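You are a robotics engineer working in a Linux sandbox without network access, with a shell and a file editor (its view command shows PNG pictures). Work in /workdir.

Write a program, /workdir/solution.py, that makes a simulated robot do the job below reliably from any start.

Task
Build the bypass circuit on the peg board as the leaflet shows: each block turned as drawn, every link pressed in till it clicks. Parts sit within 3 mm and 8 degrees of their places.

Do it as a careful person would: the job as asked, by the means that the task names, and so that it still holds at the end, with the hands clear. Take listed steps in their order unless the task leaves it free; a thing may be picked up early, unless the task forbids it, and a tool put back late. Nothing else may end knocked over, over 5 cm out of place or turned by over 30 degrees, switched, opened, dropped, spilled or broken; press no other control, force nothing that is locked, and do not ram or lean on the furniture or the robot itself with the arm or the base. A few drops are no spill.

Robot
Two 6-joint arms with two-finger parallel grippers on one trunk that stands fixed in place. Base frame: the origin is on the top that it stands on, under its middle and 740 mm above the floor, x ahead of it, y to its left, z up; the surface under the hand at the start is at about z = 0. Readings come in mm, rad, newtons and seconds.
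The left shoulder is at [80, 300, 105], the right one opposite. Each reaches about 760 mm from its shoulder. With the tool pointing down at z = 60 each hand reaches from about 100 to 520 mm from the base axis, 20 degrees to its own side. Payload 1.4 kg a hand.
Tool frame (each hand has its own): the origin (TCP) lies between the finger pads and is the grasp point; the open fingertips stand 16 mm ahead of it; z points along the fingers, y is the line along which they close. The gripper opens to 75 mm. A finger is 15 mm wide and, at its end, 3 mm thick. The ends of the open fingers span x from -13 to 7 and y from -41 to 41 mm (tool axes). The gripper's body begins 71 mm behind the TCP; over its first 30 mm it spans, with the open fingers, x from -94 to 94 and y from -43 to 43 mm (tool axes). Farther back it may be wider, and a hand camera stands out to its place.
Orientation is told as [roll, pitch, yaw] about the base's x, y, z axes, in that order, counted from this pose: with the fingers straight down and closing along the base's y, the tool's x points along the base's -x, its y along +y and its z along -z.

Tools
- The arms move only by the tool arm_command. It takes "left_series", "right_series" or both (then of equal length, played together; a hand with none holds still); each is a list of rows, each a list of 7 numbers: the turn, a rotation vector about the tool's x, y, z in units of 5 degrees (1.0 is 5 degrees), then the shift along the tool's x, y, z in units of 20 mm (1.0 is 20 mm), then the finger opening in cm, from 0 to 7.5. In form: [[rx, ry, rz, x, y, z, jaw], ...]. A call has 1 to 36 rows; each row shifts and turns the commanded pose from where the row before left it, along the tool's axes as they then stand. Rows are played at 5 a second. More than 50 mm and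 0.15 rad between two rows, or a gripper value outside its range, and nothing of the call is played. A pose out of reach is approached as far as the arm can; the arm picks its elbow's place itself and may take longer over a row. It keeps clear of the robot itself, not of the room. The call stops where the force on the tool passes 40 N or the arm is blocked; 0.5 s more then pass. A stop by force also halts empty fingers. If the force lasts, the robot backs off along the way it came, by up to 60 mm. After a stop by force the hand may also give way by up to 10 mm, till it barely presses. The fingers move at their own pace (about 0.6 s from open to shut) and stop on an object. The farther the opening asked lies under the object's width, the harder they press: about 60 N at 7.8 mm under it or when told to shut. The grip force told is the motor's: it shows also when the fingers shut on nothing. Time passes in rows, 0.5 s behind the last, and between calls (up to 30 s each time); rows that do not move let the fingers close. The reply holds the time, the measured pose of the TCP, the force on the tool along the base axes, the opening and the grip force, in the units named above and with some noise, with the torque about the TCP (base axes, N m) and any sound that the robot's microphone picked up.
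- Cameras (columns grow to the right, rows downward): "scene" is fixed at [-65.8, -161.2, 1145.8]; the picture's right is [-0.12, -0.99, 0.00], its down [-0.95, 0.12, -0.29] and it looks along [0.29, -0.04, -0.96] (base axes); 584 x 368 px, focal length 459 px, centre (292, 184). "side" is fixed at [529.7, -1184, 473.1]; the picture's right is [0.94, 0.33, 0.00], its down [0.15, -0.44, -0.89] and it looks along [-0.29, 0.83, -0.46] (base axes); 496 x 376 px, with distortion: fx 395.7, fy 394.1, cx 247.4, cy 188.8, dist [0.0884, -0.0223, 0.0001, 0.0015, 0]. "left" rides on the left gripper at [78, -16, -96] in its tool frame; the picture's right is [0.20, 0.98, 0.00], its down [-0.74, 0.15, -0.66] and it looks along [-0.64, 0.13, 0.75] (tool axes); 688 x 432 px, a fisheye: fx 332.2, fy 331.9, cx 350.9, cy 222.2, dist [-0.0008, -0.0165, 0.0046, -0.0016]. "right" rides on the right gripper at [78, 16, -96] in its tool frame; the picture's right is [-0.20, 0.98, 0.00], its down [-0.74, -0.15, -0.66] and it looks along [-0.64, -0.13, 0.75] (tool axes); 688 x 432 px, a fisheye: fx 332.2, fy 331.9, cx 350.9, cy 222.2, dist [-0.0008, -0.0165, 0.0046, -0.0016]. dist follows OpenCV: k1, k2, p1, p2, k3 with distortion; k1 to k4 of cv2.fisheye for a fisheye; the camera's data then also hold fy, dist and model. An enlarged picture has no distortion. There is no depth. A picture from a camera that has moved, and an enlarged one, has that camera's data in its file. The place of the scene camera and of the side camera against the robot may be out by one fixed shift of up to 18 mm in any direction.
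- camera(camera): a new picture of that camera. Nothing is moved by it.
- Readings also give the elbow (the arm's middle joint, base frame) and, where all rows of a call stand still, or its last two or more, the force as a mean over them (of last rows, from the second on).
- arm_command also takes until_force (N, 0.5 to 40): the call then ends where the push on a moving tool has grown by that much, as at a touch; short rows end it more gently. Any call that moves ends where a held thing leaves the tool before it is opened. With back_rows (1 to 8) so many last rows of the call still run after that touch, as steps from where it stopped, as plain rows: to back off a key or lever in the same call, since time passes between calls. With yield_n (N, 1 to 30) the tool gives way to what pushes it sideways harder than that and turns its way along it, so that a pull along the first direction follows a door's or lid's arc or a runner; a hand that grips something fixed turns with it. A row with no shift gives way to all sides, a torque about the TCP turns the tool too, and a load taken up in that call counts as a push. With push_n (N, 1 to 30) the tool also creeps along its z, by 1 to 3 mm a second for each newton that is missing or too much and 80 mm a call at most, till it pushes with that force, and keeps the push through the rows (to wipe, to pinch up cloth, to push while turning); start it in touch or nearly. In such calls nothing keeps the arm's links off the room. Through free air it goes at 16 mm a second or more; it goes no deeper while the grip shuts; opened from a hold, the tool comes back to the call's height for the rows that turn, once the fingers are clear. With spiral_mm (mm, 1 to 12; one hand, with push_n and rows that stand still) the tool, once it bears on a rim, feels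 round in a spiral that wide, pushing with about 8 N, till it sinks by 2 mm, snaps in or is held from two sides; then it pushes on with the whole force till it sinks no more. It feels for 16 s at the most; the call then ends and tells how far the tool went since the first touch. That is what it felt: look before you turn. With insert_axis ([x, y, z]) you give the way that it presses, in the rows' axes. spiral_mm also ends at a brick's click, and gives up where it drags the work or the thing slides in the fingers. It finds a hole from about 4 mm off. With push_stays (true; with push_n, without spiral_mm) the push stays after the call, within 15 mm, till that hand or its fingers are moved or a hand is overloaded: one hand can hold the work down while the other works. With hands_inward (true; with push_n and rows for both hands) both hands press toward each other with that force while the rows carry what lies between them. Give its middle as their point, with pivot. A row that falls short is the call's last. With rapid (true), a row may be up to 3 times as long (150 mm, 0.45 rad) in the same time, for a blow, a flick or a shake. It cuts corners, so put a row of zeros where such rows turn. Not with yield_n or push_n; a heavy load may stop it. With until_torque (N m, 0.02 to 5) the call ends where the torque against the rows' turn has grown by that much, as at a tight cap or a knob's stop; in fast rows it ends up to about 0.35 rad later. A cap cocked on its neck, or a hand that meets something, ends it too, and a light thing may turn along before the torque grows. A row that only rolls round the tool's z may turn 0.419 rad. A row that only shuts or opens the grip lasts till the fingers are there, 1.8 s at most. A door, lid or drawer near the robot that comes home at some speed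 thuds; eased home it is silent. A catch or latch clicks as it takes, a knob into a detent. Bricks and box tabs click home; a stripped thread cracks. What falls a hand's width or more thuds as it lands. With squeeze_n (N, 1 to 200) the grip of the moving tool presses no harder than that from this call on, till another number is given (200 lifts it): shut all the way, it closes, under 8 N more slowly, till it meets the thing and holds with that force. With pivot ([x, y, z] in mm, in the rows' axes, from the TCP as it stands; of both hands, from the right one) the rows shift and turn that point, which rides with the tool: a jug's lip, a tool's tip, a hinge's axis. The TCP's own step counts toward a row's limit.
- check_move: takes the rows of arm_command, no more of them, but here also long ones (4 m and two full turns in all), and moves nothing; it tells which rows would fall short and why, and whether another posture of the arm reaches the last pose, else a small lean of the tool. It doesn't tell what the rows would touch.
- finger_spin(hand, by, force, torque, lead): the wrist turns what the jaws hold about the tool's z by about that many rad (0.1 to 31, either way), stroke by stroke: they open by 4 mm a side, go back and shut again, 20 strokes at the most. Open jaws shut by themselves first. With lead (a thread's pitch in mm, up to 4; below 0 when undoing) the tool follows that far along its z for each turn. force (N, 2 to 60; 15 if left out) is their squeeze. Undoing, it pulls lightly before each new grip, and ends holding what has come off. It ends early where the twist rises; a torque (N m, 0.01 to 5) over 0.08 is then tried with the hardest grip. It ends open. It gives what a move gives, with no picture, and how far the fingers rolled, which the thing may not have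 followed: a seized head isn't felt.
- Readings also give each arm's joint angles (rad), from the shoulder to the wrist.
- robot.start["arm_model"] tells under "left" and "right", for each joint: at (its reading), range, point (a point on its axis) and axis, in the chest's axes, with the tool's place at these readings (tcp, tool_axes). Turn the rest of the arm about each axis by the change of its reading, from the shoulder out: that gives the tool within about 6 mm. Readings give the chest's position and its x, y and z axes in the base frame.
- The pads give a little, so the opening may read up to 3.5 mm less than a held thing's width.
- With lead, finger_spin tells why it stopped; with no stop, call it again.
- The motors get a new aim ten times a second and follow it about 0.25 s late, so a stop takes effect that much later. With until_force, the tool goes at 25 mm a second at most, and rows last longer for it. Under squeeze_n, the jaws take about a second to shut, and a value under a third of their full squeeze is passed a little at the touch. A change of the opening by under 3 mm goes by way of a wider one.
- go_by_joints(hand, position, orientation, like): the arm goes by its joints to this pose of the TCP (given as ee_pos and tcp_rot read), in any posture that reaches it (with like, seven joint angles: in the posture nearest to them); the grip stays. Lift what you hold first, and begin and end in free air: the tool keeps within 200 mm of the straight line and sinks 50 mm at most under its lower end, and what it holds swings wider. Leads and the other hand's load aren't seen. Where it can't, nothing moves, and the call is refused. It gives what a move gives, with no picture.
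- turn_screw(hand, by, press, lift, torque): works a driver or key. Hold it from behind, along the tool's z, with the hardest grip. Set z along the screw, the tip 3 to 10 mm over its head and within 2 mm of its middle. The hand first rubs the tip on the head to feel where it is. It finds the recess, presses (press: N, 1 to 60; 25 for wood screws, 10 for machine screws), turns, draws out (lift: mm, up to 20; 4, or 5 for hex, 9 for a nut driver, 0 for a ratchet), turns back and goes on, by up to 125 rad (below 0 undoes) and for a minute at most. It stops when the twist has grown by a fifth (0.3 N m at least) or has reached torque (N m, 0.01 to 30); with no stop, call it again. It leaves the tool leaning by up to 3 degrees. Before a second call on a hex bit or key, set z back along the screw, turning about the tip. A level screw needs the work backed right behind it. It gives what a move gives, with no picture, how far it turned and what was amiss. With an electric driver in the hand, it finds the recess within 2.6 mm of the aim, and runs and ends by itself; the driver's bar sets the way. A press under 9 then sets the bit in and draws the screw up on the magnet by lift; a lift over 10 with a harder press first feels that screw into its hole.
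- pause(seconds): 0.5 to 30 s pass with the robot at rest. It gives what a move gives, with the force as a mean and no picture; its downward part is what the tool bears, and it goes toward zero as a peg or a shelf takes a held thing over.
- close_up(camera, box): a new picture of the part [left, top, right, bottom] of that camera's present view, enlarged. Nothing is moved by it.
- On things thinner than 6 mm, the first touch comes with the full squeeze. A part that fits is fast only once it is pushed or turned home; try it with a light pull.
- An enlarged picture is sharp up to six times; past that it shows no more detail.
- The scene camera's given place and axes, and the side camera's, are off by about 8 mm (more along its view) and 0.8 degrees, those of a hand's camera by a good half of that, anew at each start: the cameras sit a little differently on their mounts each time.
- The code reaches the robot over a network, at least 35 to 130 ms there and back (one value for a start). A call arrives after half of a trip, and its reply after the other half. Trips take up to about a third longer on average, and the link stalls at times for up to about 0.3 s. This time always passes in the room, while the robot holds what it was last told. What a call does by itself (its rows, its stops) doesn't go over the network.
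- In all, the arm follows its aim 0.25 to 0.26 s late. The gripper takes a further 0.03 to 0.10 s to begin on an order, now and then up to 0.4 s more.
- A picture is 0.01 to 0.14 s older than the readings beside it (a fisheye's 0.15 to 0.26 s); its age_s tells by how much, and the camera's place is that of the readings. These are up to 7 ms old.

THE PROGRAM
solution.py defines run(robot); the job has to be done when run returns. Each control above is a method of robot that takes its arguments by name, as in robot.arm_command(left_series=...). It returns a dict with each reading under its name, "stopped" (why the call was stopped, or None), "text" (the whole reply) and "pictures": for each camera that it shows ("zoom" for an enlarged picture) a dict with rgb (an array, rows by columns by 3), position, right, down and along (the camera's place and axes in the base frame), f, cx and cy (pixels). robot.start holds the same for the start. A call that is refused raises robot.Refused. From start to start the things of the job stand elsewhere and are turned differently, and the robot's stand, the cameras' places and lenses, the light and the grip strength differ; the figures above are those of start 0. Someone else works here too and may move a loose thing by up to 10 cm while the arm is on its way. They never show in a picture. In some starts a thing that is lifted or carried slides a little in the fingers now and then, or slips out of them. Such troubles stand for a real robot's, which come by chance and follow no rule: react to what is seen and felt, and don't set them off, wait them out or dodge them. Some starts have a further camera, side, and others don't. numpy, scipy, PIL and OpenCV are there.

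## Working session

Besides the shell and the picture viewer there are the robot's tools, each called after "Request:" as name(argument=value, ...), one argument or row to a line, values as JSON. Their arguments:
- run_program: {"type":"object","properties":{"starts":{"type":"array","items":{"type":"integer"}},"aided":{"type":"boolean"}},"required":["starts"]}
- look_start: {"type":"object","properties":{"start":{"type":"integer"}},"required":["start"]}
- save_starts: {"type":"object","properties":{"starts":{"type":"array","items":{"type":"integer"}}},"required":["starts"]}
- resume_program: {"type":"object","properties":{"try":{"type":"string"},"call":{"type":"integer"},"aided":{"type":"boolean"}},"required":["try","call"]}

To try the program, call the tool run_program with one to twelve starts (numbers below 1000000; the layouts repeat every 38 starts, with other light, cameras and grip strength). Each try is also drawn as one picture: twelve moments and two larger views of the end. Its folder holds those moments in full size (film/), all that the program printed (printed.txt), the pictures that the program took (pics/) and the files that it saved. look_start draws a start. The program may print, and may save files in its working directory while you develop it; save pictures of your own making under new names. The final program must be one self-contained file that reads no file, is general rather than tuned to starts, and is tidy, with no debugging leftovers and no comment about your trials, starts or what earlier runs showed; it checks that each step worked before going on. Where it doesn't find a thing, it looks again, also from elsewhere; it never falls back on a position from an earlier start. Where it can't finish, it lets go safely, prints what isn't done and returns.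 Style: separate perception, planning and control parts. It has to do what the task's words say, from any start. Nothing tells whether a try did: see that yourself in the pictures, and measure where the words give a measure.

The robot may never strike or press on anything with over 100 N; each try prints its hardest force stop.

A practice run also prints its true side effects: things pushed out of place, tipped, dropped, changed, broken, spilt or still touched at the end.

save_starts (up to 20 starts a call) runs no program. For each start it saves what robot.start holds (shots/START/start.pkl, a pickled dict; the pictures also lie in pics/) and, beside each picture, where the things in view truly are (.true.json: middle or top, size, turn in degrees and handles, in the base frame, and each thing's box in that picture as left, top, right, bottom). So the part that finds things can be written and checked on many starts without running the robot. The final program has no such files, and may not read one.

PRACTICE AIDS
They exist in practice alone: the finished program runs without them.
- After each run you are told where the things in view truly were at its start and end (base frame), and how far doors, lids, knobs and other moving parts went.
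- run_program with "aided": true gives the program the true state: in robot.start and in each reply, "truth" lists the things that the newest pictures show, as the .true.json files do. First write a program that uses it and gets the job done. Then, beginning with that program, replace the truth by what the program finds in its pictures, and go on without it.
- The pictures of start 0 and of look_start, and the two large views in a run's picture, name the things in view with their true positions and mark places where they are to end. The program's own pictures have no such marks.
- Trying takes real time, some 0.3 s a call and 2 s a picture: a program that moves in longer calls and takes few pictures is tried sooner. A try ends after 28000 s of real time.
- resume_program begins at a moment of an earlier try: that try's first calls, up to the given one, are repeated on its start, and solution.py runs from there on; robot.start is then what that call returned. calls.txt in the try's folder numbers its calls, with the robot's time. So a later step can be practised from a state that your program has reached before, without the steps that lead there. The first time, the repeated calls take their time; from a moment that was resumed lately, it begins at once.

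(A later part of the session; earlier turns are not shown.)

```bash
cd /workdir/src; cat 00_head.py 10_shapes.py 12_parts.py
```

```text
"""Build the bypass circuit on the peg board.

Lengths are in mm and angles in rad.  Poses are 4 x 4 matrices.
"""
import collections
import contextlib
import functools
import itertools
import math
from dataclasses import dataclass, field, replace

import cv2
import numpy as np
from scipy.spatial import ConvexHull
from scipy.spatial.transform import Rotation


# ======================================================================
# Geometry
# ======================================================================

DEG = np.pi / 180


def turn(vector):
    return Rotation.from_rotvec(vector).as_matrix()


def turn_vector(matrix):
    return Rotation.from_matrix(matrix).as_rotvec()


def rot_x(angle):
    c, s = np.cos(angle), np.sin(angle)
    return np.array([[1, 0, 0], [0, c, -s], [0, s, c]])


def rot_y(angle):
    c, s = np.cos(angle), np.sin(angle)
    return np.array([[c, 0, s], [0, 1, 0], [-s, 0, c]])


def rot_z(angle):
    c, s = np.cos(angle), np.sin(angle)
    return np.array([[c, -s, 0], [s, c, 0], [0, 0, 1]])


def pose(rotation=np.eye(3), position=(0, 0, 0)):
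    result = np.eye(4)
    result[:3, :3] = rotation
    result[:3, 3] = position
    return result


def shift(x, y, z):
    return pose(position=(x, y, z))


def flat_pose(x, y, yaw, z=0.0):
    return pose(rot_z(yaw), (x, y, z))


def lifted(frame, height):
    return shift(0, 0, height) @ frame


def backed(tool, distance):
    return tool @ shift(0, 0, -distance)


def inverse(frame):
    return pose(frame[:3, :3].T, -frame[:3, :3].T @ frame[:3, 3])


def apply(frame, points):
    return np.asarray(points) @ frame[:3, :3].T + frame[:3, 3]


def twist_pose(twist):
    """The pose of a twist: a rotation vector followed by a shift."""
    return pose(turn(twist[:3]), twist[3:])


def pose_twist(frame):
    return np.concatenate([turn_vector(frame[:3, :3]), frame[:3, 3]])


def pose_gap(a, b):
    """The distance and the angle between two poses."""
    twist = pose_twist(inverse(a) @ b)
    return np.linalg.norm(twist[3:]), np.linalg.norm(twist[:3])


def poses_between(start, end, distance, angle):
    """Poses along a straight line, without its start, no farther apart than the distance and the angle."""
    swing, way = turn_vector(start[:3, :3].T @ end[:3, :3]), end[:3, 3] - start[:3, 3]
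    count = int(max(np.linalg.norm(way) / distance, np.linalg.norm(swing) / angle)) + 1
    return [pose(start[:3, :3] @ turn(swing * share), start[:3, 3] + way * share)
            for share in np.arange(1, count + 1) / count]


def adjoint(frame):
    """The matrix that takes a twist from this frame into the one that it stands in."""
    rotation = frame[:3, :3]
    return np.block([[rotation, np.zeros((3, 3))], [np.cross(frame[:3, 3], rotation.T).T, rotation]])


def turn_onto(a, b):
    """The least turn that takes one unit vector onto another."""
    return turn(unit(np.cross(a, b)) * np.arccos(np.clip(a @ b, -1, 1)))


def yaw_of(frame):
    return np.arctan2(frame[1, 0], frame[0, 0])


def wrap(angle, period=2 * np.pi):
    return (angle + period / 2) % period - period / 2


def unit(vectors):
    return vectors / (np.linalg.norm(vectors, axis=-1, keepdims=True) + 1e-12)


def spread(tilt, yaw, sideways, height):
    """Standard deviations of a twist, from degrees and mm."""
    return np.array([tilt * DEG, tilt * DEG, yaw * DEG, sideways, sideways, height])


# ======================================================================
# Shapes
# ======================================================================

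class Solid:
    """A convex body: its bounding planes and points along its edges."""

    def __init__(self, corners, spacing=1.5, creases=True):
        self.corners = corners = np.asarray(corners, float)
        hull = ConvexHull(corners)
        self.planes = np.unique(hull.equations.round(5), axis=0)
        self.centre = (corners.min(0) + corners.max(0)) / 2
        self.radius = np.linalg.norm(corners - self.centre, axis=1).max()
        rows = []
        for face, others in enumerate(hull.neighbors):
            for k, other in enumerate(others):
                normals = hull.equations[[face, other], :3]
                if other < face or normals[0] @ normals[1] > 0.9999:
                    continue
                a, b = corners[np.delete(hull.simplices[face], k)]
                count = max(1, int(np.linalg.norm(b - a) / spacing))
                for s in (np.arange(count) + 0.5) / count:
                    rows.append([a + s * (b - a), unit(b - a), *normals])
        self.points, self.tangents, self.normal_a, self.normal_b = np.transpose(rows, (1, 0, 2))
        self.hull_points = np.vstack([corners, self.points])
        self.sharp = creases & (np.sum(self.normal_a * self.normal_b, 1) < 0.8)

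    def outline(self, eye):
        """Which edge points show from the eye: the silhouette and the sharp creases."""
        sight = eye - self.points
        a = np.sum(sight * self.normal_a, 1) > 0
        b = np.sum(sight * self.normal_b, 1) > 0
        return (a != b) | (a & b & self.sharp)

    def hides(self, points, eye, margin=0.0):
        """Which points this body, grown by the margin, hides from the eye."""
        start = points @ self.planes[:, :3].T + self.planes[:, 3] - margin
        end = self.planes[:, :3] @ eye + self.planes[:, 3] - margin
        crossing = start / (start - end + 1e-12)
        enter = np.where(start > 0, np.where(end > 0, 2.0, crossing), 0.0).max(1)
        leave = np.where((start <= 0) & (end > 0), crossing, 1.0).min(1)
        return enter < leave


def box(low, high, **options):
    return Solid(list(itertools.product(*zip(low, high))), **options)


def standing_box(size, **options):
    return box(np.multiply(size, (-0.5, -0.5, 0)), np.multiply(size, (0.5, 0.5, 1)), **options)


def coarse_box(low, high):
    return box(low, high, spacing=18.0)


def rounded_box(length, width, bottom, top, corner, fillet, **options):
    """A box with rounded upright edges and filleted top and bottom edges."""
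    points = []
    for lift in np.radians([0, 45, 90]):
        inset, rise = fillet * (1 - np.cos(lift)), fillet * (1 - np.sin(lift))
        for angle, sx, sy in itertools.product(np.radians([0, 22.5, 45, 67.5, 90]), (-1, 1), (-1, 1)):
            x = sx * (length / 2 - corner + (corner - inset) * np.cos(angle))
            y = sy * (width / 2 - corner + (corner - inset) * np.sin(angle))
            points += [(x, y, bottom + rise), (x, y, top - rise)]
    return Solid(np.unique(np.round(points, 6), axis=0), **options)


@dataclass(eq=False)
class Body:
    """A solid at a pose, with a margin round it."""
    solid: Solid
    pose: np.ndarray
    margin: float = 0.0


def hidden(points, eye, bodies):
    """Which points the bodies hide from the eye."""
    result = np.zeros(len(points), bool)
    rays = unit(points - eye)
    for body in bodies:
        offset = apply(body.pose, body.solid.centre) - eye
        near = ~result & (offset @ offset - (rays @ offset) ** 2 < (body.solid.radius + 2 * abs(body.margin)) ** 2)
        if near.any():
            into = inverse(body.pose)
            result[near] = body.solid.hides(apply(into, points[near]), apply(into, eye), body.margin)
    return result


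class Shape:
    """A rigid thing as a camera sees it: convex bodies and, on top, a printed pattern."""

    def __init__(self, solids, marks=None, covers=None, one_sided=True):
        self.solids = solids
        self.marks = marks
        self.one_sided = one_sided
        self.covers = solids if covers is None else covers

    def outline(self, eye):
        """Visible edge points, their tangents and their polarity (1: brighter to the left)."""
        points, tangents, signs = [], [], []
        for solid in self.solids:
            shown = solid.outline(eye)
            for other in self.solids:
                if other is not solid and shown.any():
                    shown[shown] = ~other.hides(solid.points[shown], eye, -0.05)
            points.append(solid.points[shown])
            tangents.append(solid.tangents[shown])
            signs.append(np.zeros(shown.sum()))
        if self.marks is not None and (not self.one_sided or unit(eye - self.marks[0].mean(0))[2] > 0.15):
            points.append(self.marks[0])
            tangents.append(self.marks[1])
            signs.append(np.ones(len(self.marks[0])))
        return np.concatenate(points), np.concatenate(tangents), np.concatenate(signs)


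# ======================================================================
# The kit, the leaflet's plan and the gripper
# ======================================================================

BLOCK_WIDTH, BLOCK_HEIGHT, PORT = 40.0, 18.0, 13.0
LINK_WIDTH, LINK_HEIGHT, PIN_LENGTH, PIN_RADIUS = 12.0, 18.0, 7.0, 2.5
BOARD_SIZE = np.array([204.0, 244.0, 12.0])
RACK_SIZE = np.array([216.0, 168.0, 12.0])
LEAFLET_WIDTH, LEAFLET_LENGTH, LEAFLET_LEAN = 424.0, 304.0, 0.5
PEG_WIDTH, PEG_HEIGHT, PEG_CHAMFER = 18.0, 7.0, 1.6
PRINT_SCALE = 10


def block_print(ports, discs=(), strips=(), width=3.6):
    """The bright print on a block's top, as a picture with x to the right and y down."""
    def pixels(points):
        return np.round((np.array(points, float) + BLOCK_WIDTH / 2) * PRINT_SCALE - 0.5).astype(np.int32)

    image = np.zeros((int(BLOCK_WIDTH * PRINT_SCALE),) * 2, np.uint8)
    for a, b, *own_width in strips:
        a, b = np.array(a, float), np.array(b, float)
        across = unit(b - a)[::-1] * [1, -1] * (own_width[0] if own_width else width) / 2
        cv2.fillConvexPoly(image, pixels([a - across, a + across, b + across, b - across]), 255)
    rings = [(port, 5.15, 255) for port in ports] + [(port, 3.35, 0) for port in ports]
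    for centre, radius, value in [(*disc, 255) for disc in discs] + rings:
        cv2.circle(image, tuple(map(int, pixels(centre))), round(radius * PRINT_SCALE), value, -1)
    return image


def print_outline(image):
    """Points and tangents round the print, with the bright side to their left."""
    points, tangents = [], []
    for contour in cv2.findContours(image, cv2.RETR_LIST, cv2.CHAIN_APPROX_NONE)[0]:
        line = (contour[::-1, 0] + 0.5) / PRINT_SCALE - BLOCK_WIDTH / 2
        points.append(line[::PRINT_SCALE])
        tangents.append(unit(np.roll(line, -5, 0) - np.roll(line, 5, 0))[::PRINT_SCALE])
    return (np.insert(np.concatenate(points), 2, BLOCK_HEIGHT, 1), np.insert(np.concatenate(tangents), 2, 0, 1))


@dataclass(eq=False)
class Kind:
    """A kind of part.  Its frame stands on the table under the upright part's middle."""
    name: str
    shape: Shape
    colour: tuple             # against the table, as logarithms: red over green, blue over green, brightness
    size: np.ndarray
    period: float             # the turn about z after which it looks the same
    is_link: bool

    def __post_init__(self):
        self.bounds = standing_box(self.size, spacing=6.0)
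        self.berth = standing_box(self.size + (26, 26, 10), spacing=10.0)   # the room that seating it takes

    @property
    def centre(self):
        """The middle of its body."""
        return np.array([0, 0, (self.size[2] + self.is_link * PIN_LENGTH) / 2])


def block_kind(name, colour, period, image):
    body = rounded_box(BLOCK_WIDTH, BLOCK_WIDTH, 0, BLOCK_HEIGHT, 0.6, 0.5, creases=False)
    size = np.array([BLOCK_WIDTH, BLOCK_WIDTH, BLOCK_HEIGHT])
    return Kind(name, Shape([body], print_outline(image), [standing_box(size)]), colour, size, period, False)


def link_kind(name, colour, pitch):
    span = pitch - 2 * PORT
    size = np.array([span + LINK_WIDTH, LINK_WIDTH, LINK_HEIGHT])
    body = rounded_box(size[0], LINK_WIDTH, PIN_LENGTH, LINK_HEIGHT, 3.5, 1.1, spacing=1.0)
    pin = [(radius * np.cos(angle), radius * np.sin(angle), z) for angle in np.arange(10) * np.pi / 5
           for radius, z in ((1.1, 0), (PIN_RADIUS, 1.6), (PIN_RADIUS, PIN_LENGTH))]
    pins = [Solid(np.add(pin, (x, 0, 0)), spacing=1.0, creases=False) for x in (-span / 2, span / 2)]
    cover = box([-size[0] / 2, -LINK_WIDTH / 2, PIN_LENGTH], [size[0] / 2, LINK_WIDTH / 2, size[2]])
    return Kind(name, Shape([body, *pins], covers=[cover]), colour, size, np.pi, True)


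EAST, NORTH, WEST, SOUTH, MIDDLE = (PORT, 0), (0, PORT), (-PORT, 0), (0, -PORT), (0, 0)
WELL_PRINT = block_print([EAST], [((-7.2, 0), 9.2)], [(MIDDLE, EAST)])
COIL_STRIPS = [(WEST, (-3.9, 0)), ((-5, 0), (-5, 15.4)), ((-5, 14.3), (0, 14.3)), ((0, 15.4), (0, -15.4)),
               ((0, -14.3), (5, -14.3)), ((5, -15.4), (5, 0)), ((3.9, 0), EAST)]

INLET = block_kind("inlet block", (-0.47, 0.65, -0.6), 2 * np.pi, WELL_PRINT)
OUTLET = block_kind("outlet block", (0.38, 0.72, -0.48), 2 * np.pi, WELL_PRINT)
TEE = block_kind("tee block", (0.24, -1.25, -0.42), 2 * np.pi,
                 block_print([EAST, NORTH, SOUTH], strips=[(MIDDLE, EAST), (NORTH, SOUTH)]))
ELBOW = block_kind("elbow block", (0.68, -0.78, -0.52), 2 * np.pi,
                   block_print([EAST, NORTH], strips=[(MIDDLE, EAST), (MIDDLE, NORTH)]))
COIL = block_kind("coil block", (-0.72, -0.45, -0.73), np.pi, block_print([EAST, WEST], strips=COIL_STRIPS, width=2.2))
SENSOR = block_kind("sensor block", (0.04, 0.07, -1.18), np.pi,
                    block_print([EAST, WEST], strips=[(WEST, EAST), ((0, -14.4), (0, 14.4), 10.4)]))
WHITE_LINK = link_kind("short link", (0.055, 0.03, 0.2), 60)
RED_LINK = link_kind("long link", (1.3, 0.05, -0.9), 72)
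KINDS = [INLET, OUTLET, TEE, ELBOW, COIL, SENSOR, WHITE_LINK, RED_LINK]


@dataclass(eq=False)
class Slot:
    """Where the leaflet puts a part.  The board's x points away from the robot, its y to the left."""
    step: int
    kind: Kind
    x: float
    y: float
    degrees: float

    @property
    def pose(self):
        height = BOARD_SIZE[2] + self.kind.is_link * (BLOCK_HEIGHT - PIN_LENGTH)
        return flat_pose(self.x, self.y, self.degrees * DEG, height)

    def __str__(self):
        return f"{self.kind.name} at ({self.x}, {self.y}) on the board"


SLOTS = [
    Slot(2, INLET, 0, 90, -90), Slot(2, TEE, 0, 30, 90), Slot(2, OUTLET, 0, -30, -90), Slot(2, TEE, 0, -90, 90),
    Slot(3, ELBOW, 72, 30, 180), Slot(3, COIL, 72, -30, 90), Slot(3, ELBOW, 72, -90, 90),
    Slot(3, ELBOW, -72, 30, -90), Slot(3, SENSOR, -72, -30, 90), Slot(3, ELBOW, -72, -90, 0),
    *[Slot(4, RED_LINK, x, y, 0) for x in (36, -36) for y in (30, -90)],
    *[Slot(4, WHITE_LINK, x, y, 90) for x, y in ((0, 60), (0, -60), (72, 0), (72, -60), (-72, 0), (-72, -60))],
]

PLATE = Shape([rounded_box(BOARD_SIZE[0], BOARD_SIZE[1], 0, BOARD_SIZE[2], 2.0, 1.5, spacing=3.0, creases=False)],
              covers=[standing_box(BOARD_SIZE, spacing=6.0)])
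PEG = Shape([Solid([(sx * half, sy * half, z) for sx in (-1, 1) for sy in (-1, 1) for half, z in (
    (PEG_WIDTH / 2, 0), (PEG_WIDTH / 2, PEG_HEIGHT - PEG_CHAMFER), (PEG_WIDTH / 2 - PEG_CHAMFER, PEG_HEIGHT))])])
RACK = Shape([standing_box(RACK_SIZE, spacing=3.0)])
TAB = standing_box((26, 24, 6))
LEAFLET_TOP = LEAFLET_LENGTH * np.array([np.sin(LEAFLET_LEAN), 0, np.cos(LEAFLET_LEAN)])
LEAFLET = Shape([Solid([(x + depth, y, z) for x, _, z in (np.zeros(3), LEAFLET_TOP) for depth in (0, 1)
                        for y in (-LEAFLET_WIDTH / 2, LEAFLET_WIDTH / 2)], spacing=6.0, creases=False)])
LEAFLET_STAND = Solid([(x, y, z) for x, _, z in (np.zeros(3), LEAFLET_TOP, (LEAFLET_TOP[0] + 30, 0, 0))
                       for y in (-LEAFLET_WIDTH / 2, LEAFLET_WIDTH / 2)], spacing=20.0)
MAST = [Body(solid, np.eye(4), 3.0) for solid in (
    Solid([(55 * np.cos(a), 55 * np.sin(a), z) for a in np.arange(12) * np.pi / 6 for z in (0, 45)], spacing=18.0),
    coarse_box((-38, -38, 0), (38, 38, 100)),
    Solid([(x + dx, dy, z) for x, z in ((0, 90), (-210, 580)) for dx in (-24, 24) for dy in (-22, 22)], spacing=18.0))]
ARM_PLATES = [Body(coarse_box((-38, -102, 0), (38, 102, 4)), shift(60, 300 * side, 0)) for side in (-1, 1)]

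# A finger in the tool's frame, with y counted outward from half the opening.
FINGER_SECTIONS = [  # z, least x, most x, least y, most y
    (16, -7, 6, -0.2, 2.8), (-11, -30, 6.2, 0.9, 7.6), (-46, -66, 6.2, 2.2, 22.5), (-62, -66, 6.2, 2.2, 26)]
FINGER_EDGES = np.array([
    [(5.73, -0.24, 15.61), (6.0, 2.69, 16.37)], [(6.0, 2.69, 16.37), (6.05, 7.58, -11.0)],
    [(6.05, 7.58, -11.0), (6.21, 22.12, -46.15)], [(-50.33, 2.15, -34.0), (-6.88, -0.32, 14.52)]])
FINGER_PIECES = {side: [Solid([(x, side * y, z) for z, *limits in pair for x in limits[:2] for y in limits[2:]])
                        for pair in zip(FINGER_SECTIONS, FINGER_SECTIONS[1:])] for side in (-1, 1)}
PALM = box((-96, -66, -101), (8, 66, -52))
FINGERTIP, PAD_MIDDLE = 16.0, -1.0


def finger_silhouette(opening):
    """The outline that the open fingers show to their camera."""
    points, tangents = [], []
    for side, (a, b) in itertools.product((-1, 1), FINGER_EDGES):
        for share in np.linspace(0.1, 0.9, 2 + int(np.linalg.norm(b - a) / 2)):
            points.append((a + share * (b - a) + [0, opening / 2, 0]) * [1, side, 1])
            tangents.append(unit(b - a) * [side, 1, side])
    return Shape([], (np.array(points), np.array(tangents)), one_sided=False)


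def gripper_blockers(tool, opening, margin=1.0):
    """The gripper as it hides things from a camera."""
    return [Body(PALM, tool, margin)] + [Body(piece, tool @ shift(0, side * opening / 2, 0), margin)
                                         for side, pieces in FINGER_PIECES.items() for piece in pieces]
```

```bash
cd /workdir/src; cat 20_vision.py 22_detect.py
```

```text
# ======================================================================
# Perception: pictures and the fitting of shapes to their edges
# ======================================================================

class Picture:
    """A camera picture with its lens model."""

    def __init__(self, data):
        self.rgb = data["rgb"]
        self.height, self.width = self.rgb.shape[:2]
        self.focal = np.array([data["f"], data.get("fy", data["f"])])
        self.centre = np.array([data["cx"], data["cy"]]) - 0.5
        self.fisheye = data["dist"] if data.get("model") == "fisheye" else None
        u, _, vt = np.linalg.svd(np.stack([data["right"], data["down"], data["along"]], 1))
        self.told = pose(u @ vt, data["position"])
        self.smooth = cv2.GaussianBlur(self.rgb.astype(np.float32), (0, 0), 0.7)
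        self.edge_maps = functools.cache(self._edge_maps)

    def project(self, points):
        """Pixels of points given in the camera's frame."""
        if self.fisheye is None:
            return points[..., :2] / np.maximum(points[..., 2:], 1e-3) * self.focal + self.centre
        radius = np.linalg.norm(points[..., :2], axis=-1, keepdims=True) + 1e-9
        angle = np.minimum(np.arctan2(radius, points[..., 2:]), 1.5)
        bent = angle * np.polyval([*self.fisheye[::-1], 1.0], angle * angle)
        return points[..., :2] * bent / radius * self.focal + self.centre

    def contains(self, pixels, border=3):
        inside = np.all((pixels > border) & (pixels < [self.width - 1 - border, self.height - 1 - border]), -1)
        if self.fisheye is not None:
            inside &= np.linalg.norm((pixels - self.centre) / self.focal, axis=-1) < 1.0
        return inside

    def sample(self, pixels):
        grid = pixels.astype(np.float32)
        return cv2.remap(self.smooth, grid[..., 0], grid[..., 1], cv2.INTER_LINEAR, borderMode=cv2.BORDER_REPLICATE)

    def edge_offsets(self, pixels, normals, signs, reach, keep=4):
        """The strongest edges across each pixel: offsets along the normal, and strengths."""
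        steps = np.arange(-reach - 2, reach + 3)
        line = pixels[:, None] + steps[:, None] * normals[:, None]
        along = normals[:, None, ::-1] * [1, -1]
        profile = sum(self.sample(line + s * along) for s in (-1.5, 0, 1.5)) / 3
        slope = (profile[:, 2:] - profile[:, :-2]) / 2
        bright = slope.mean(-1)
        tint = np.linalg.norm(slope - bright[..., None], axis=-1)
        strength = np.where(signs[:, None] == 0, np.hypot(bright, 1.5 * tint), np.maximum(bright * signs[:, None], 0))
        left, middle, right = strength[:, :-2], strength[:, 1:-1], strength[:, 2:]
        peaks = np.where((middle > left) & (middle >= right), middle, 0)
        offsets = steps[2:-2] + 0.5 * (left - right) / np.minimum(left - 2 * middle + right, -1e-6)
        best = np.argsort(-peaks, 1)[:, :keep]
        return np.take_along_axis(offsets, best, 1), np.take_along_axis(peaks, best, 1)

    def _edge_maps(self, blur):
        """Edge evidence for eight directions of the normal, spread over `blur` pixels."""
        gx, gy = (cv2.Sobel(self.smooth, cv2.CV_32F, *order, scale=1 / 8) for order in ((1, 0), (0, 1)))
        xx, xy, yy = (cv2.transform(a * b, np.ones((1, 3))) for a, b in ((gx, gx), (gx, gy), (gy, gy)))
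        slopes = [np.sqrt(np.abs(math.cos(a) ** 2 * xx + math.sin(2 * a) * xy + math.sin(a) ** 2 * yy))
                  for a in np.arange(8) * np.pi / 8]
        maps = []
        for index, across in enumerate(slopes):
            evidence = np.clip(cv2.GaussianBlur(across - 1.5 * slopes[index - 4], (0, 0), 1.0) / 5, 0, 1)
            evidence = cv2.dilate(evidence, np.ones((2 * int(blur / 2) + 1,) * 2, np.uint8))
            maps.append(cv2.GaussianBlur(evidence, (0, 0), blur / 2))
        return np.array(maps)


def stitched(whole, tiles, scale):
    """One sharp picture, `scale` times the size of the whole one, from enlarged tiles of it."""
    rgb = cv2.resize(whole["rgb"], None, fx=scale, fy=scale, interpolation=cv2.INTER_CUBIC)
    lens = {key: whole[key] * scale for key in ("f", "cx", "cy")}
    for tile in tiles:
        zoom = lens["f"] / tile["f"]
        warp = np.array([[zoom, 0, lens["cx"] - 0.5 - zoom * (tile["cx"] - 0.5)],
                         [0, zoom, lens["cy"] - 0.5 - zoom * (tile["cy"] - 0.5)]])
        covered = cv2.warpAffine(np.ones(tile["rgb"].shape[:2], np.uint8), warp, rgb.shape[1::-1], flags=cv2.INTER_NEAREST)
        rgb[covered > 0] = cv2.warpAffine(tile["rgb"], warp, rgb.shape[1::-1], flags=cv2.INTER_CUBIC,
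                                          borderMode=cv2.BORDER_REPLICATE)[covered > 0]
    return Picture({**whole, **lens, "fy": lens["f"], "rgb": rgb})


@dataclass
class Fit:
    pose: np.ndarray          # of the fitted group, in the frame of the view
    information: np.ndarray   # 6 x 6, on a twist in the group's own frame
    support: float            # share of the visible outline that lies on an edge
    firmness: float           # the same share for the edges of the worst supported direction
    count: int                # number of visible outline points
    score: float              # outline points on an edge less those off one, less the strain on the prior

    @property
    def covariance(self):
        return np.linalg.inv(self.information + np.diag(spread(30, 30, 100, 100) ** -2))


def visible_outline(members, blockers, group, camera):
    """Outline of the members (shape, pose in the group) in the group's frame.

    The blocking bodies stand in the same frame as the group and the camera.
    """
    eye = apply(inverse(group), camera[:3, 3])
    found = []
    for index, (shape, frame) in enumerate(members):
        points, tangents, signs = shape.outline(apply(inverse(frame), eye))
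        found.append((apply(frame, points), tangents @ frame[:3, :3].T, signs, np.full(len(signs), index)))
    points, tangents, signs, owners = map(np.concatenate, zip(*found))
    shown = ~hidden(apply(group, points), camera[:3, 3], blockers)
    for index, (shape, frame) in enumerate(members):
        others = shown & (owners != index)
        shown[others] = ~hidden(points[others], eye, [Body(solid, frame, -0.05) for solid in shape.covers])
    return points[shown], tangents[shown], signs[shown]


def image_normals(picture, seen, points, tangents):
    """Pixels of outline points and the unit normals to the left of their tangents."""
    pixels = picture.project(apply(seen, points))
    along = unit(picture.project(apply(seen, points + 0.05 * tangents)) - pixels)
    return pixels, along[..., ::-1] * [1, -1]


def fit_pose(members, view, guess, deviation, blockers=(), reaches=(3.0, 1.5, 0.8), start=None):
    """Fit a rigid group of shapes to the edges in a view (picture, camera pose).

    The guess with its deviation (of a twist in the group's frame) is the prior.
    Edges are sought within each of the reaches (mm) in turn.
    """
    picture, camera = view
    prior = np.diag(1 / np.square(deviation))
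    group = guess if start is None else start
    for reach in reaches:
        points, tangents, signs = visible_outline(members, blockers, group, camera)
        seen = inverse(camera) @ group
        pixels, normals = image_normals(picture, seen, points, tangents)
        inside = picture.contains(pixels)
        if inside.sum() < 8:
            return Fit(guess, np.zeros((6, 6)), 0.0, 0.0, 0, 0.0)
        points, pixels, normals, signs = points[inside], pixels[inside], normals[inside], signs[inside]
        motion = np.stack([np.sum((picture.project(apply(seen, points + 0.01 * axis)) - pixels) * normals, 1) / 0.01
                           for axis in np.eye(3)], 1)
        rows, scales = np.hstack([np.cross(points, motion), motion]), np.linalg.norm(motion, axis=1)
        window = np.maximum(reach * scales, 2.0)
        offsets, strengths = picture.edge_offsets(pixels, normals, signs, int(np.ceil(window.max())))
        strengths = np.where(np.abs(offsets) <= window[:, None], strengths, 0)
        trust = np.clip((strengths - 1.2) / 5, 0, 1) * np.sqrt(strengths / (strengths.max(1, keepdims=True) + 1e-6))
        noise = np.hypot(0.45, 0.1 * scales)
        away = pose_twist(inverse(guess) @ group)
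        step = np.zeros(6)
        for narrowing in (0.6, 0.45, 0.33, 0.25, 0.2, 0.2):
            width = np.hypot(noise, narrowing * reach * scales)
            errors = offsets - (rows @ step)[:, None]
            weights = trust * np.exp(-0.5 * (errors / width[:, None]) ** 2)
            chosen = np.arange(len(rows)), weights.argmax(1)
            weight = weights[chosen] / (6 * width ** 2)
            information = rows.T @ (rows * weight[:, None])
            step = np.linalg.solve(information + prior, rows.T @ (weight * offsets[chosen]) - prior @ away)
        group = group @ twist_pose(step)
    closeness = (np.exp(-(errors / (2 * width[:, None])) ** 4) * np.clip(strengths - 1.2, 0, 1)).max(1)
    strain = (away + step) @ prior @ (away + step)
    firmness = np.linalg.eigvals(np.linalg.solve(normals.T @ normals + np.eye(2), normals.T * closeness @ normals))
    return Fit(group, information, closeness.mean(), firmness.real.min(), len(rows),
               np.sum(2 * closeness - 1) - 1.5 * strain)


def search_poses(members, view, guess, twists, blur, blockers=(), best=4, most=250):
    """The best distinct poses among the guess moved by each of the twists."""
    picture, camera = view
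    points, tangents, _ = visible_outline(members, blockers, guess, camera)
    seen = inverse(camera) @ guess
    inside = np.flatnonzero(picture.contains(picture.project(apply(seen, points))))
    if len(inside) < 10:
        return [guess]
    picked = inside[np.linspace(0, len(inside) - 1, min(most, len(inside))).astype(int)]
    points, tangents = points[picked], tangents[picked]
    maps = picture.edge_maps(blur)
    scores, probes = [], []
    for chunk in np.array_split(twists, len(twists) // 1000 + 1):
        turns = turn(chunk[:, :3]).transpose(0, 2, 1)
        pixels, normals = image_normals(picture, seen, points @ turns + chunk[:, None, 3:], tangents @ turns)
        bins = np.round(np.arctan2(normals[..., 1], normals[..., 0]) * 8 / np.pi).astype(int) % 8
        cells = np.clip(np.round(pixels), 0, [picture.width - 1, picture.height - 1]).astype(int)
        scores.append(np.where(picture.contains(pixels), maps[bins, cells[..., 1], cells[..., 0]], 0.15).mean(1))
        probes.append(pixels[:, ::max(1, len(points) // 8)])
    scores, probes = np.concatenate(scores), np.concatenate(probes)
    found = []
    for _ in range(best):
        top = scores.argmax()
        found.append(guess @ twist_pose(twists[top]))
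        scores[np.linalg.norm(probes - probes[top], axis=-1).max(1) < 2 * blur] = -1
    return found


def twist_grid(*axes):
    """All twists on a grid; each axis is 0 or (half range, step)."""
    values = [[0.0] if not axis else np.arange(-int(axis[0] / axis[1]), int(axis[0] / axis[1]) + 1) * axis[1]
              for axis in axes]
    return np.stack(np.meshgrid(*values, indexing="ij"), -1).reshape(-1, 6)


def find_pose(members, view, guess, deviation, twists, blur=4, blockers=(), best=2, reaches=(3.0, 1.5, 0.8)):
    """Search among the twists of a guess, fit the most promising ones, and keep the best fit."""
    return max((fit_pose(members, view, guess, deviation, blockers, reaches, start)
                for start in search_poses(members, view, guess, twists, blur, blockers, best)),
               key=lambda fit: fit.score)


# ======================================================================
# Perception: finding loose parts
# ======================================================================

class TopView:
    """A picture laid flat on a level plane, with rows along x and columns along y."""
    CELL = 2.0

    def __init__(self, view, low, high, height, blockers):
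        picture, camera = view
        x, y = np.meshgrid(*(np.arange(a, b, self.CELL) for a, b in zip(low, high)), indexing="ij")
        self.points = np.dstack([x, y, np.full_like(x, height)])
        pixels = [picture.project(apply(inverse(camera), self.points + (dx, dy, 0)))
                  for dx in (-0.5, 0.5) for dy in (-0.5, 0.5)]
        rgb = np.mean([picture.sample(grid) for grid in pixels], 0)
        sight = camera[:3, 3] - self.points
        self.shown = picture.contains(pixels[0]) & (unit(sight)[..., 2] > 0.4)
        self.shown &= np.linalg.norm(sight, axis=-1) < 1.3 * picture.focal[0]
        self.shown[self.shown] = ~hidden(self.points[self.shown], camera[:3, 3], blockers)
        rgb[~self.shown] = self.usual = np.median(rgb[self.shown], 0) if self.shown.any() else np.ones(3)
        self.rgb = rgb

    def share_shown(self, point, radius=40.0):
        near = np.linalg.norm(self.points[..., :2] - point[:2], axis=-1) < radius
        return self.shown[near].sum() * self.CELL ** 2 / (np.pi * radius ** 2)

    def shows_clearly(self, places):
        """Which places (x, y) show with room for a part round them."""
        clear = cv2.erode(self.shown.astype(np.uint8), np.ones((25, 25)), borderValue=0)
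        index = np.round((places - self.points[0, 0, :2]) / self.CELL).astype(int)
        return clear[tuple(np.clip(index, 0, np.subtract(clear.shape, 1)).T)] > 0

    def tints(self, background):
        """Colours against a background, in the terms of Kind.colour."""
        logs = np.log((self.rgb + 2) / (background + 2))
        return np.dstack([logs[..., 0] - logs[..., 1], logs[..., 2] - logs[..., 1], logs.mean(-1)])

    def local_tints(self):
        return self.tints(cv2.medianBlur(self.rgb.round().astype(np.uint8), 45).astype(np.float32))

    def likeness(self, kind):
        """About 1 where the colour is the kind's, and 0 on the background."""
        weights = np.array([1.0, 1.0, 0.35])
        colour, tints = kind.colour * weights, self.local_tints * weights
        share = tints @ colour / (colour @ colour)
        stray = np.linalg.norm(tints - share[..., None] * colour, axis=-1) / (0.12 + 0.2 * np.linalg.norm(colour))
        return (np.clip(1.5 * share - 0.4, 0, 1.3) * np.exp(-stray ** 2) * self.shown).astype(np.float32)

    def patches(self, kind, most):
        """Patches of the kind's colour and size that stand out on both sides and at an end: their middles and yaws."""
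        likeness = self.likeness(kind)
        x, y = np.mgrid[-22:23, -22:23] * self.CELL
        yaws = np.arange(0, 180 if kind.is_link else 90, 10) * DEG
        responses = []
        for yaw in yaws:
            along, across = x * np.cos(yaw) + y * np.sin(yaw), y * np.cos(yaw) - x * np.sin(yaw)
            gap = np.maximum(np.abs(along) - kind.size[0] / 2, np.abs(across) - kind.size[1] / 2)
            rim, end = (gap > 3) & (gap < 10), np.abs(across) < kind.size[1] / 2
            zones = [gap < -1] + [rim & ~end & (across * side > 0) for side in (-1, 1)]
            zones += [rim & end & (along * side > 0) for side in (-1, 1)]
            inside, left, right, front, back = (cv2.filter2D(likeness, -1, zone / zone.sum()) for zone in zones)
            responses.append(inside - np.maximum(np.maximum(left, right), np.minimum(front, back)))
        response, found = np.max(responses, 0), []
        while len(found) < most and response.max() > 0.2:
            cell = np.unravel_index(response.argmax(), response.shape)
            found.append((self.points[cell], yaws[np.argmax([layer[cell] for layer in responses])]))
            response[np.linalg.norm(self.points - self.points[cell], axis=-1) < 0.45 * kind.size[:2].sum()] = 0
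        return found


@dataclass(eq=False)
class Part:
    kind: Kind
    pose: np.ndarray
    doubt: float = 0.0        # how far off its place may be
    score: float = 0.0        # of the fit that found it
    attempts: int = 0         # how often it has been gone for
    misses: list = field(default_factory=list)   # poses of the tool at which a grasp failed

    @property
    def centre(self):
        return apply(self.pose, self.kind.centre)

    @property
    def body(self):
        return Body(self.kind.bounds, self.pose, self.doubt)

    def overlaps(self, other):
        core = self.kind.centre + np.outer(np.linspace(-0.4, 0.4, 9), (self.kind.size[0], 0, 0))
        inside = apply(inverse(other.pose) @ self.pose, core) - other.kind.centre
        return bool(np.any(np.all(np.abs(inside) < other.kind.size / 2 + (0, 2, 0), 1)))


def floor_heights(point, reach, supports):
    """The heights of the surfaces on which something near this point could rest."""
    x, y = np.mgrid[-1:1:7j, -1:1:7j].reshape(2, -1) * reach
    probes = np.stack([point[0] + x, point[1] + y, np.zeros_like(x)], 1)
    heights = np.zeros(len(probes))
    for body in supports:
        top = round(apply(body.pose, body.solid.corners)[:, 2].max())
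        heights = np.maximum(heights, top * hidden(probes, np.array([*point[:2], 1e4]), [body]))
    return np.unique(heights)


def attitudes(kind, tipped):
    """The ways a part can rest, as turns of the upright part."""
    if kind.is_link:
        return [rot_x(quarter * np.pi / 2) for quarter in ((1, 2, 3) if tipped else (0,))]
    quarters = [rot_z(angle) for angle in np.arange(0, kind.period - 0.1, np.pi / 2)]
    if not tipped:
        return quarters
    return [rot_x(np.pi)] + [rot_z(facing * np.pi / 2) @ rot_x(np.pi / 2) @ spin
                             for facing in range(4) for spin in quarters]


def identify(view, kind, point, yaw, tipped, supports, blockers):
    """The best fit of a kind to a patch of its colour, over its attitudes and the heights it could rest at."""
    eye = view[1][:3, 3]
    floors = floor_heights(point, kind.size[0] / 2, supports)
    rests = [(floor, spread(1.5, 10, 10, 1.8)) for floor in floors]
    rests += [((low + high) / 2 - 3, spread(10, 10, 10, 4)) for low, high in zip(floors, floors[1:])]
    twists = twist_grid(0, 0, (10 * DEG, 5 * DEG), (8, 2), (8, 2), 0)
    fits = []
    for rotation, (floor, deviation) in itertools.product(attitudes(kind, tipped), rests):
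        resting = pose(rotation, -rotation @ kind.centre)
        height = floor - apply(resting, kind.bounds.corners)[:, 2].min()
        middle = eye + (point - eye) * (eye[2] - height - 0.3 * kind.size[2]) / (eye[2] - point[2])
        fit = find_pose([(kind.shape, resting)], view, flat_pose(*middle[:2], yaw, height), deviation, twists,
                        blockers=blockers, best=1)
        fit.pose = fit.pose @ resting
        fits.append(fit)
    return max(fits, key=lambda fit: fit.score)


def track(view, part, blockers):
    """Fit a part near the place and in the attitude that it is known to have."""
    place = shift(*part.centre)
    attitude = inverse(place) @ part.pose
    twists = twist_grid(0, 0, (10 * DEG, 5 * DEG), (14, 2), (14, 2), (3, 3))
    fit = find_pose([(part.kind.shape, attitude)], view, place, spread(3, 10, 10, 3), twists, blockers=blockers)
    fit.pose = fit.pose @ attitude
    return fit


def recognise(view, kind, point, yaw, supports, blockers):
    """Fit a kind to a patch of its colour: upright or, where that is in doubt, tipped over."""
    fit = identify(view, kind, point, yaw, False, supports, blockers)
    if fit.firmness > 0.3 if kind.is_link else fit.support < 0.7:
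        tipped = identify(view, kind, point, yaw, True, supports, blockers)
        if tipped.score > fit.score and (kind.is_link or tipped.support > 0.8):
            return tipped
    return fit


def share_in_view(kind, fit, view):
    """How much of a fitted part's outline is neither hidden nor outside the picture."""
    return fit.count / len(kind.shape.outline(apply(inverse(fit.pose), view[1][:3, 3]))[0])


def find_parts(view, top, wanted, known, supports, blockers):
    """The parts in a top view; `wanted` tells how many of each kind there may be, `known` lists likely ones."""
    fits = [(part.kind, track(view, part, blockers)) for part in known]
    for kind, count in wanted.items():
        fresh = (recognise(view, kind, point, yaw, supports, blockers) for point, yaw in top.patches(kind, count + 12))
        fits += [(kind, fit) for fit in fresh if fit.score * fit.firmness > (60 if kind is WHITE_LINK else 35)
                 and share_in_view(kind, fit, view) > 0.55]
    ground = Room(supports)
    candidates = [Part(kind, fit.pose, score=fit.score) for kind, fit in fits
                  if fit.support > 0.6 and fit.firmness > 0.38 and fit.score > 55
                  and (not kind.is_link or ground.clearance([Body(kind.shape.covers[0], fit.pose)]) > -4)]
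    found = []
    for part in sorted(candidates, key=lambda part: -part.score):
        if not any(part.overlaps(other) or other.overlaps(part) for other in found):
            found.append(part)
    return found
```

```bash
cd /workdir/src; cat 30_arm.py 35_layout.py
```

```text
# ======================================================================
# The arms' kinematics and calibration
# ======================================================================

SIDES = {"left": 1, "right": -1}
DOWN = np.diag([-1.0, 1.0, -1.0])
SHOULDER_OFFSET, UPPER_ARM, FOREARM, WRIST_LINK = 20.0, 264.0, (245.0, 60.0), 74.0
LIMBS, ELBOW_KINK = np.array([UPPER_ARM, math.hypot(*FOREARM)]), math.atan2(FOREARM[1], FOREARM[0])
TCP_FROM_WRIST = np.array([-44.0, 0.0, -166.3])
BACKLASH = np.array([0.11, 0.06, 0.02, 0.04, 0.10, 0.08]) * DEG


def arm_base(side):
    return np.array([60.0, 300.0 * side, 105.0])


def joint_limits(side):
    """Of the turn, shoulder, elbow, wrist pitch, wrist swing and roll."""
    turn_range = (-3.0, 2.55) if side > 0 else (-2.55, 3.0)
    return np.array([turn_range, (-1.53, 2.05), (0.5, 3.05), (-1.535, 1.535), (-1.535, 1.535), (-2.055, 2.055)]).T


def joint_frames(side, joints):
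    """The frames behind each joint and, last, the tool's."""
    steps = [pose(rot_z(joints[0]), arm_base(side)),
             pose(rot_y(joints[1]), (SHOULDER_OFFSET, 0, 0)),
             pose(rot_y(joints[2] - np.pi / 2), (0, 0, UPPER_ARM)),
             pose(rot_y(joints[3] - np.pi / 2), (FOREARM[0], 0, FOREARM[1])),
             pose(rot_x(joints[4]), (0, 0, -WRIST_LINK)),
             pose(rot_z(joints[5])),
             pose(DOWN, TCP_FROM_WRIST)]
    return list(itertools.accumulate(steps, np.matmul))


def forward(side, joints):
    return joint_frames(side, joints)[-1]


def to_cylinder(joints):
    """The turn, the wrist's reach and height from the shoulder, and the hand's pitch, swing and roll."""
    slopes = np.array([joints[1], joints[1] + joints[2] - ELBOW_KINK])
    return np.array([joints[0], LIMBS @ np.sin(slopes), LIMBS @ np.cos(slopes), joints[1:4].sum() - np.pi, *joints[4:]])


def from_cylinder(heading, ahead, up, pitch, swing, roll):
    """The joint angles for these coordinates, or None if the wrist is too far."""
    cosine = (ahead ** 2 + up ** 2 - LIMBS @ LIMBS) / (2 * LIMBS.prod())
    if abs(cosine) > 1:
        return None
    bend = math.acos(cosine)
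    shoulder = math.atan2(ahead, up) - math.atan2(LIMBS[1] * math.sin(bend), LIMBS[0] + LIMBS[1] * cosine)
    elbow = bend + ELBOW_KINK
    return np.array([heading, shoulder, elbow, wrap(pitch + np.pi - shoulder - elbow), swing, roll])


def solve_joints(side, tool):
    """The joint angles for a pose of the tool, or None if it is too far."""
    hand = tool[:3, :3] @ DOWN
    wrist = tool[:3, 3] - hand @ TCP_FROM_WRIST - arm_base(side)
    heading = math.atan2(wrist[1], wrist[0])
    local = rot_z(-heading) @ hand
    pitch = math.atan2(local[0, 2], local[2, 2])
    return from_cylinder(heading, math.hypot(*wrist[:2]) - SHOULDER_OFFSET + WRIST_LINK * math.sin(pitch),
                         wrist[2] + WRIST_LINK * math.cos(pitch), pitch,
                         math.atan2(-local[1, 2], math.hypot(*local[1, :2])), math.atan2(*local[1, :2]))


def nominal_mount(side):
    """The hand camera's pose in the tool's frame, as designed."""
    along = unit(np.array([-0.643, 0.133 * side, 0.754]))
    right = unit(np.cross([0, 0, -1], along))
    return pose(np.stack([right, np.cross(along, right), along], 1), (78.2, -16.2 * side, -96.4))


MOUNTS = {side: nominal_mount(side) for side in SIDES.values()}


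class Calibration:
    """A Kalman filter for the board's place, and each arm's joint errors and camera mount."""

    def __init__(self):
        self.state = np.zeros(27)
        arm = [1.0 * DEG, 1.0 * DEG, 1.5 * DEG, 2.0 * DEG, 2.0 * DEG, 2.0 * DEG, *spread(0.35, 0.35, 3.5, 3.5)]
        self.covariance = np.diag(np.square([30, 30, 3 * DEG, *arm, *arm]))

    def _arm(self, side, state):
        state = self.state if state is None else state
        return state[3:15] if side > 0 else state[15:]

    def board(self, state=None):
        return flat_pose(*(self.state if state is None else state)[:3])

    def offsets(self, side, state=None):
        return self._arm(side, state)[:6]

    def mount(self, side, state=None):
        return MOUNTS[side] @ twist_pose(self._arm(side, state)[6:])

    def camera(self, side, joints, state=None):
        return forward(side, joints + self.offsets(side, state)) @ self.mount(side, state)

    def _jacobian(self, function):
        value = function(self.state)
        return value, np.stack([(function(self.state + 1e-4 * axis) - value) / 1e-4 for axis in np.eye(27)], 1)

    def _update(self, mismatch, noise):
        """Drive mismatch(state) toward zero, unless it is far beyond belief."""
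        value, jacobian = self._jacobian(mismatch)
        weight = np.linalg.inv(jacobian @ self.covariance @ jacobian.T + noise)
        if value @ weight @ value > 50:
            return False
        gain = self.covariance @ jacobian.T @ weight
        self.state = self.state - gain @ value
        self.covariance = self.covariance - gain @ jacobian @ self.covariance
        return True

    def see_fingers(self, side, seen, covariance):
        """`seen` is the tool's pose in its own camera."""
        return self._update(lambda state: pose_twist(self.mount(side, state) @ seen),
                            covariance + np.diag(spread(0.1, 0.1, 0.2, 0.2) ** 2))

    def see_board(self, side, joints, seen, covariance):
        def mismatch(state):
            return pose_twist(inverse(self.board(state)) @ self.camera(side, joints, state) @ seen)
        return self._update(mismatch, covariance + np.diag(spread(0.2, 0.2, 0.7, 0.6) ** 2))

    def doubt(self, side, joints):
        """How far the board may seem moved to this camera: deviations of a twist in the camera's frame."""
        camera = inverse(self.board()) @ self.camera(side, joints)
        _, jacobian = self._jacobian(
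            lambda state: pose_twist(inverse(self.camera(side, joints, state)) @ self.board(state) @ camera))
        return np.sqrt(np.diag(jacobian @ self.covariance @ jacobian.T))


# ======================================================================
# Perception: what stands where
# ======================================================================

WORKSPACE = np.array([-70.0, -900.0]), np.array([720.0, 740.0])
SCENE_DOUBT, HAND_DOUBT = 3.0, 0.5


def levelled(frame):
    return flat_pose(frame[0, 3], frame[1, 3], yaw_of(frame))


def locate(members, view, guess, ranges, deviation):
    """Fit a large thing that stands on the table within the ranges of x, y and yaw round a guess."""
    coarse = twist_grid(0, 0, (ranges[2] * DEG, 3 * DEG), (ranges[0], 5), (ranges[1], 5), 0)
    fine = twist_grid(0, 0, (3 * DEG, 0.75 * DEG), (14, 2), (14, 2), 0)
    return max((find_pose(members, view, rough, deviation, fine, best=1, reaches=(5, 3, 2, 1.5))
                for rough in search_poses(members, view, guess, coarse, 8, best=4, most=120)),
               key=lambda fit: fit.score)


def find_clutter(view, blockers):
    """Prisms over whatever is bigger than a part, unlike the table, and at its far side."""
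    top = TopView(view, (560, WORKSPACE[0][1]), (760, WORKSPACE[1][1]), 0.0, blockers)
    table = TopView(view, (400, -700), (600, 600), 0.0, blockers).usual
    tints = top.tints(table)
    strange = ((np.abs(tints[..., :2]).max(-1) > 0.2) | (tints[..., 2] < -0.7)) & top.shown
    strange = cv2.morphologyEx(strange.astype(np.uint8), cv2.MORPH_OPEN, np.ones((2, 2)))
    bodies = []
    for contour in cv2.findContours(strange, cv2.RETR_EXTERNAL, cv2.CHAIN_APPROX_SIMPLE)[0]:
        if cv2.contourArea(contour) * top.CELL ** 2 > 2700:
            columns, rows = cv2.approxPolyDP(cv2.convexHull(contour), 1.5, True)[:, 0].T
            foot = top.points[rows, columns]
            bodies.append(Body(Solid(np.vstack([foot, foot + (0, 0, 55)]), spacing=20.0), np.eye(4), 5.0))
    return bodies


def fit_fingers(view, tool, opening):
    """The tool's pose as its own camera sees it."""
    mount = inverse(tool) @ view[1]
    fit = fit_pose([(finger_silhouette(opening), inverse(mount))], view, view[1], spread(0.35, 0.35, 3.5, 3.5),
                   reaches=(8, 5, 3, 1.5, 0.8, 0.6))
    into_camera = adjoint(inverse(mount))
    return replace(fit, pose=fit.pose @ inverse(mount), information=into_camera.T @ fit.information @ into_camera)


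def fit_load(view, tool, opening, kind, held):
    """The pose in the tool's frame of a part that may have slid or swung between the fingers, or None."""
    deviation = np.array([1.5 * DEG, 10 * DEG, 1.5 * DEG, 6, 1.0, 5])
    twists = twist_grid(0, (36 * DEG, 6 * DEG), 0, (14, 2), 0, (8, 2))
    members, fingers = [(kind.shape, held)], gripper_blockers(tool, opening, 0.7)
    fit = max(fit_pose(members, view, tool, deviation, fingers),
              find_pose(members, view, tool, deviation, twists, 3, fingers, best=3), key=lambda fit: fit.score)
    return inverse(tool) @ fit.pose @ held if fit.support > 0.55 else None


class Layout:
    """What is known of the table: the fixed things, the loose parts, the filled slots and what has been seen."""

    def __init__(self, calibration):
        self.calibration = calibration
        self.rack = self.leaflet = None
        self.clutter, self.loose, self.filled = [], [], []
        self.cells = np.mgrid[-30:680:20, WORKSPACE[0][1] + 10:WORKSPACE[1][1]:20].reshape(2, -1).T
        self.cell_doubts = np.full(len(self.cells), np.inf)   # of the best view of each cell of the table

    @property
    def board(self):
        return self.calibration.board()

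    def missing(self):
        """How many parts of each kind are not yet on the board."""
        return collections.Counter(slot.kind for slot in SLOTS if slot not in self.filled)

    def uncovered(self):
        """The filled slots that no link lies on."""
        links = [(slot.x, slot.y) for slot in self.filled if slot.kind.is_link]
        return [slot for slot in self.filled
                if slot.kind.is_link or all(math.dist((slot.x, slot.y), link) > BLOCK_WIDTH for link in links)]

    def board_members(self):
        pegs = [(PEG, shift(slot.x, slot.y, BOARD_SIZE[2]))
                for slot in SLOTS if not slot.kind.is_link and slot not in self.filled]
        return [(PLATE, np.eye(4)), *pegs, *((slot.kind.shape, slot.pose) for slot in self.filled)]

    def plates(self):
        tabs = [Body(TAB, self.board @ shift(0, side * (BOARD_SIZE[1] / 2 + 11), 0)) for side in (-1, 1)]
        rack = [] if self.rack is None else [Body(RACK.covers[0], self.rack)]
        return [Body(PLATE.covers[0], self.board), *tabs, *rack, *ARM_PLATES]

    def fittings(self):
        """The free pegs and the parts in place."""
        return [Body(shape.covers[0], self.board @ frame) for shape, frame in self.board_members()[1:]]

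    def furniture(self):
        return MAST + self.clutter + ([] if self.leaflet is None else [Body(LEAFLET_STAND, self.leaflet, 6.0)])

    def fixed_bodies(self):
        return self.plates() + self.fittings() + self.furniture()

    def near(self, point, radius):
        """Which cells of the table lie round a point."""
        return np.linalg.norm(self.cells - point[:2], axis=1) < radius

    def open_table(self):
        """The cells round the board that have been seen, where a part may be set down if nothing lies there."""
        return self.cells[np.isfinite(self.cell_doubts) & self.near(self.board[:3, 3], 360)
                          & (np.abs(self.cells[:, 0] - 310) < 210)]

    def unseen(self, doubt):
        """The cells where a part could lie within reach, and that have not been seen so closely."""
        within_reach = np.any([self.near(arm_base(side), 680) for side in SIDES.values()], 0)
        cells = self.cells[(self.cell_doubts > doubt) & within_reach & self.near(self.board[:3, 3], 680)]
        feet = [Body(ARM_PLATES[0].solid, plate.pose) for plate in ARM_PLATES]
        return cells[~hidden(np.insert(cells, 2, 2.0, 1), np.array([320.0, 0.0, 1e5]), self.furniture() + feet)]

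    def see_fixed_things(self, view, robot):
        """Find the rack, the leaflet and the clutter in the scene camera's view."""
        rack = locate([(RACK, np.eye(4))], view, shift(330, -100, 0), (130, 620, 9), spread(0.1, 2, 10, 0.1))
        leaflet = locate([(LEAFLET, np.eye(4))], view, shift(540, 0, 0), (90, 520, 12), spread(0.7, 2, 10, 2))
        self.rack = levelled(rack.pose) if rack.support > 0.5 else None
        self.leaflet = levelled(leaflet.pose) if leaflet.support > 0.5 else None
        self.clutter = []
        self.clutter = find_clutter(view, robot + self.furniture())

    def fit_board(self, view, robot, doubt):
        """The board in a hand's view, given the deviations of a twist of the camera."""
        camera, members, guess = view[1], self.board_members(), self.board
        screens = robot + [part.body for part in self.loose if part.doubt < 10]
        swing = 2.2 * math.hypot(doubt[:2].max(), doubt[3:5].max() / pose_gap(camera, guess)[0])
        if swing > 1.5 * DEG:
            twists = twist_grid(*[(swing, 1.5 * DEG)] * 2, (2.2 * doubt[2], 2.5 * DEG), 0, 0, (min(2.2 * doubt[5], 32), 8))
            seen = inverse(camera) @ guess
            rough = find_pose([(shape, seen @ frame) for shape, frame in members], view, camera,
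                              2 * doubt + spread(0.5, 0.5, 2, 2), twists, 8, screens, 5, (8, 5, 3, 1.5, 1))
            guess = rough.pose @ seen
        return fit_pose(members, view, guess, spread(0.7, 0.7, 2, 2), screens, (3, 2, 1, 0.8))

    def sits(self, view, robot, board, slot):
        """Whether the slot's part shows in its place, turned as drawn; None if this view can't tell."""
        others = [Body(other.kind.shape.covers[0], board @ other.pose) for other in self.filled if other is not slot]
        place = board @ slot.pose
        turns = attitudes(slot.kind, tipped=False)
        fit = max((fit_pose([(slot.kind.shape, np.eye(4))], view, place @ pose(rotation), spread(2, 3, 1.5, 1.5),
                            robot + others) for rotation in turns), key=lambda fit: fit.score)
        if share_in_view(slot.kind, fit, view) < 0.45:
            return None
        distance, angle = pose_gap(place, fit.pose)
        return bool(fit.support > 0.55 and distance < 2.5 and angle < 6 * DEG)

    def see_rack(self, view, robot):
        """Bring the rack's place up to date from a hand's view."""
        if self.rack is not None:
            fit = fit_pose([(RACK, np.eye(4))], view, self.rack, spread(0.2, 1.0, 4, 1), robot, (6, 3, 1.5, 1))
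            if fit.count > 60 and fit.support > 0.55:
                self.rack = levelled(fit.pose)

    def see_parts(self, view, robot, low, high, doubt):
        """Bring the loose parts in a region up to date; gives those seen."""
        screens = robot + self.furniture() + self.fittings()
        top = TopView(view, low, high, 16.0, screens)
        in_view = [part for part in self.loose if top.share_shown(part.centre, 15.0) > 0.4]
        seen = []
        for fresh in find_parts(view, top, self.missing(), in_view, self.plates() + self.fittings(),
                                screens + self.plates()):
            known = [part for part in self.loose if part.kind is fresh.kind and part not in seen
                     and np.linalg.norm(part.centre - fresh.centre) < 30]
            part = min(known, key=lambda part: np.linalg.norm(part.centre - fresh.centre), default=fresh)
            part.pose, part.doubt, part.score = fresh.pose, doubt, fresh.score
            seen.append(part)
        unseen = [part for part in self.loose if part not in seen]
        self.loose = seen + unseen
        for part in unseen:
            if top.share_shown(part.centre) > 0.97 or any(part.overlaps(other) for other in seen):
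                self.forget(part)
        self.cell_doubts = np.minimum(self.cell_doubts, np.where(top.shows_clearly(self.cells), doubt, np.inf))
        return seen

    def forget(self, part):
        """Give up a part's place; the table round it has to be seen anew."""
        if part in self.loose:
            self.loose.remove(part)
        self.cell_doubts[self.near(part.centre, 130 if part.score > 110 else 30)] = np.inf
```

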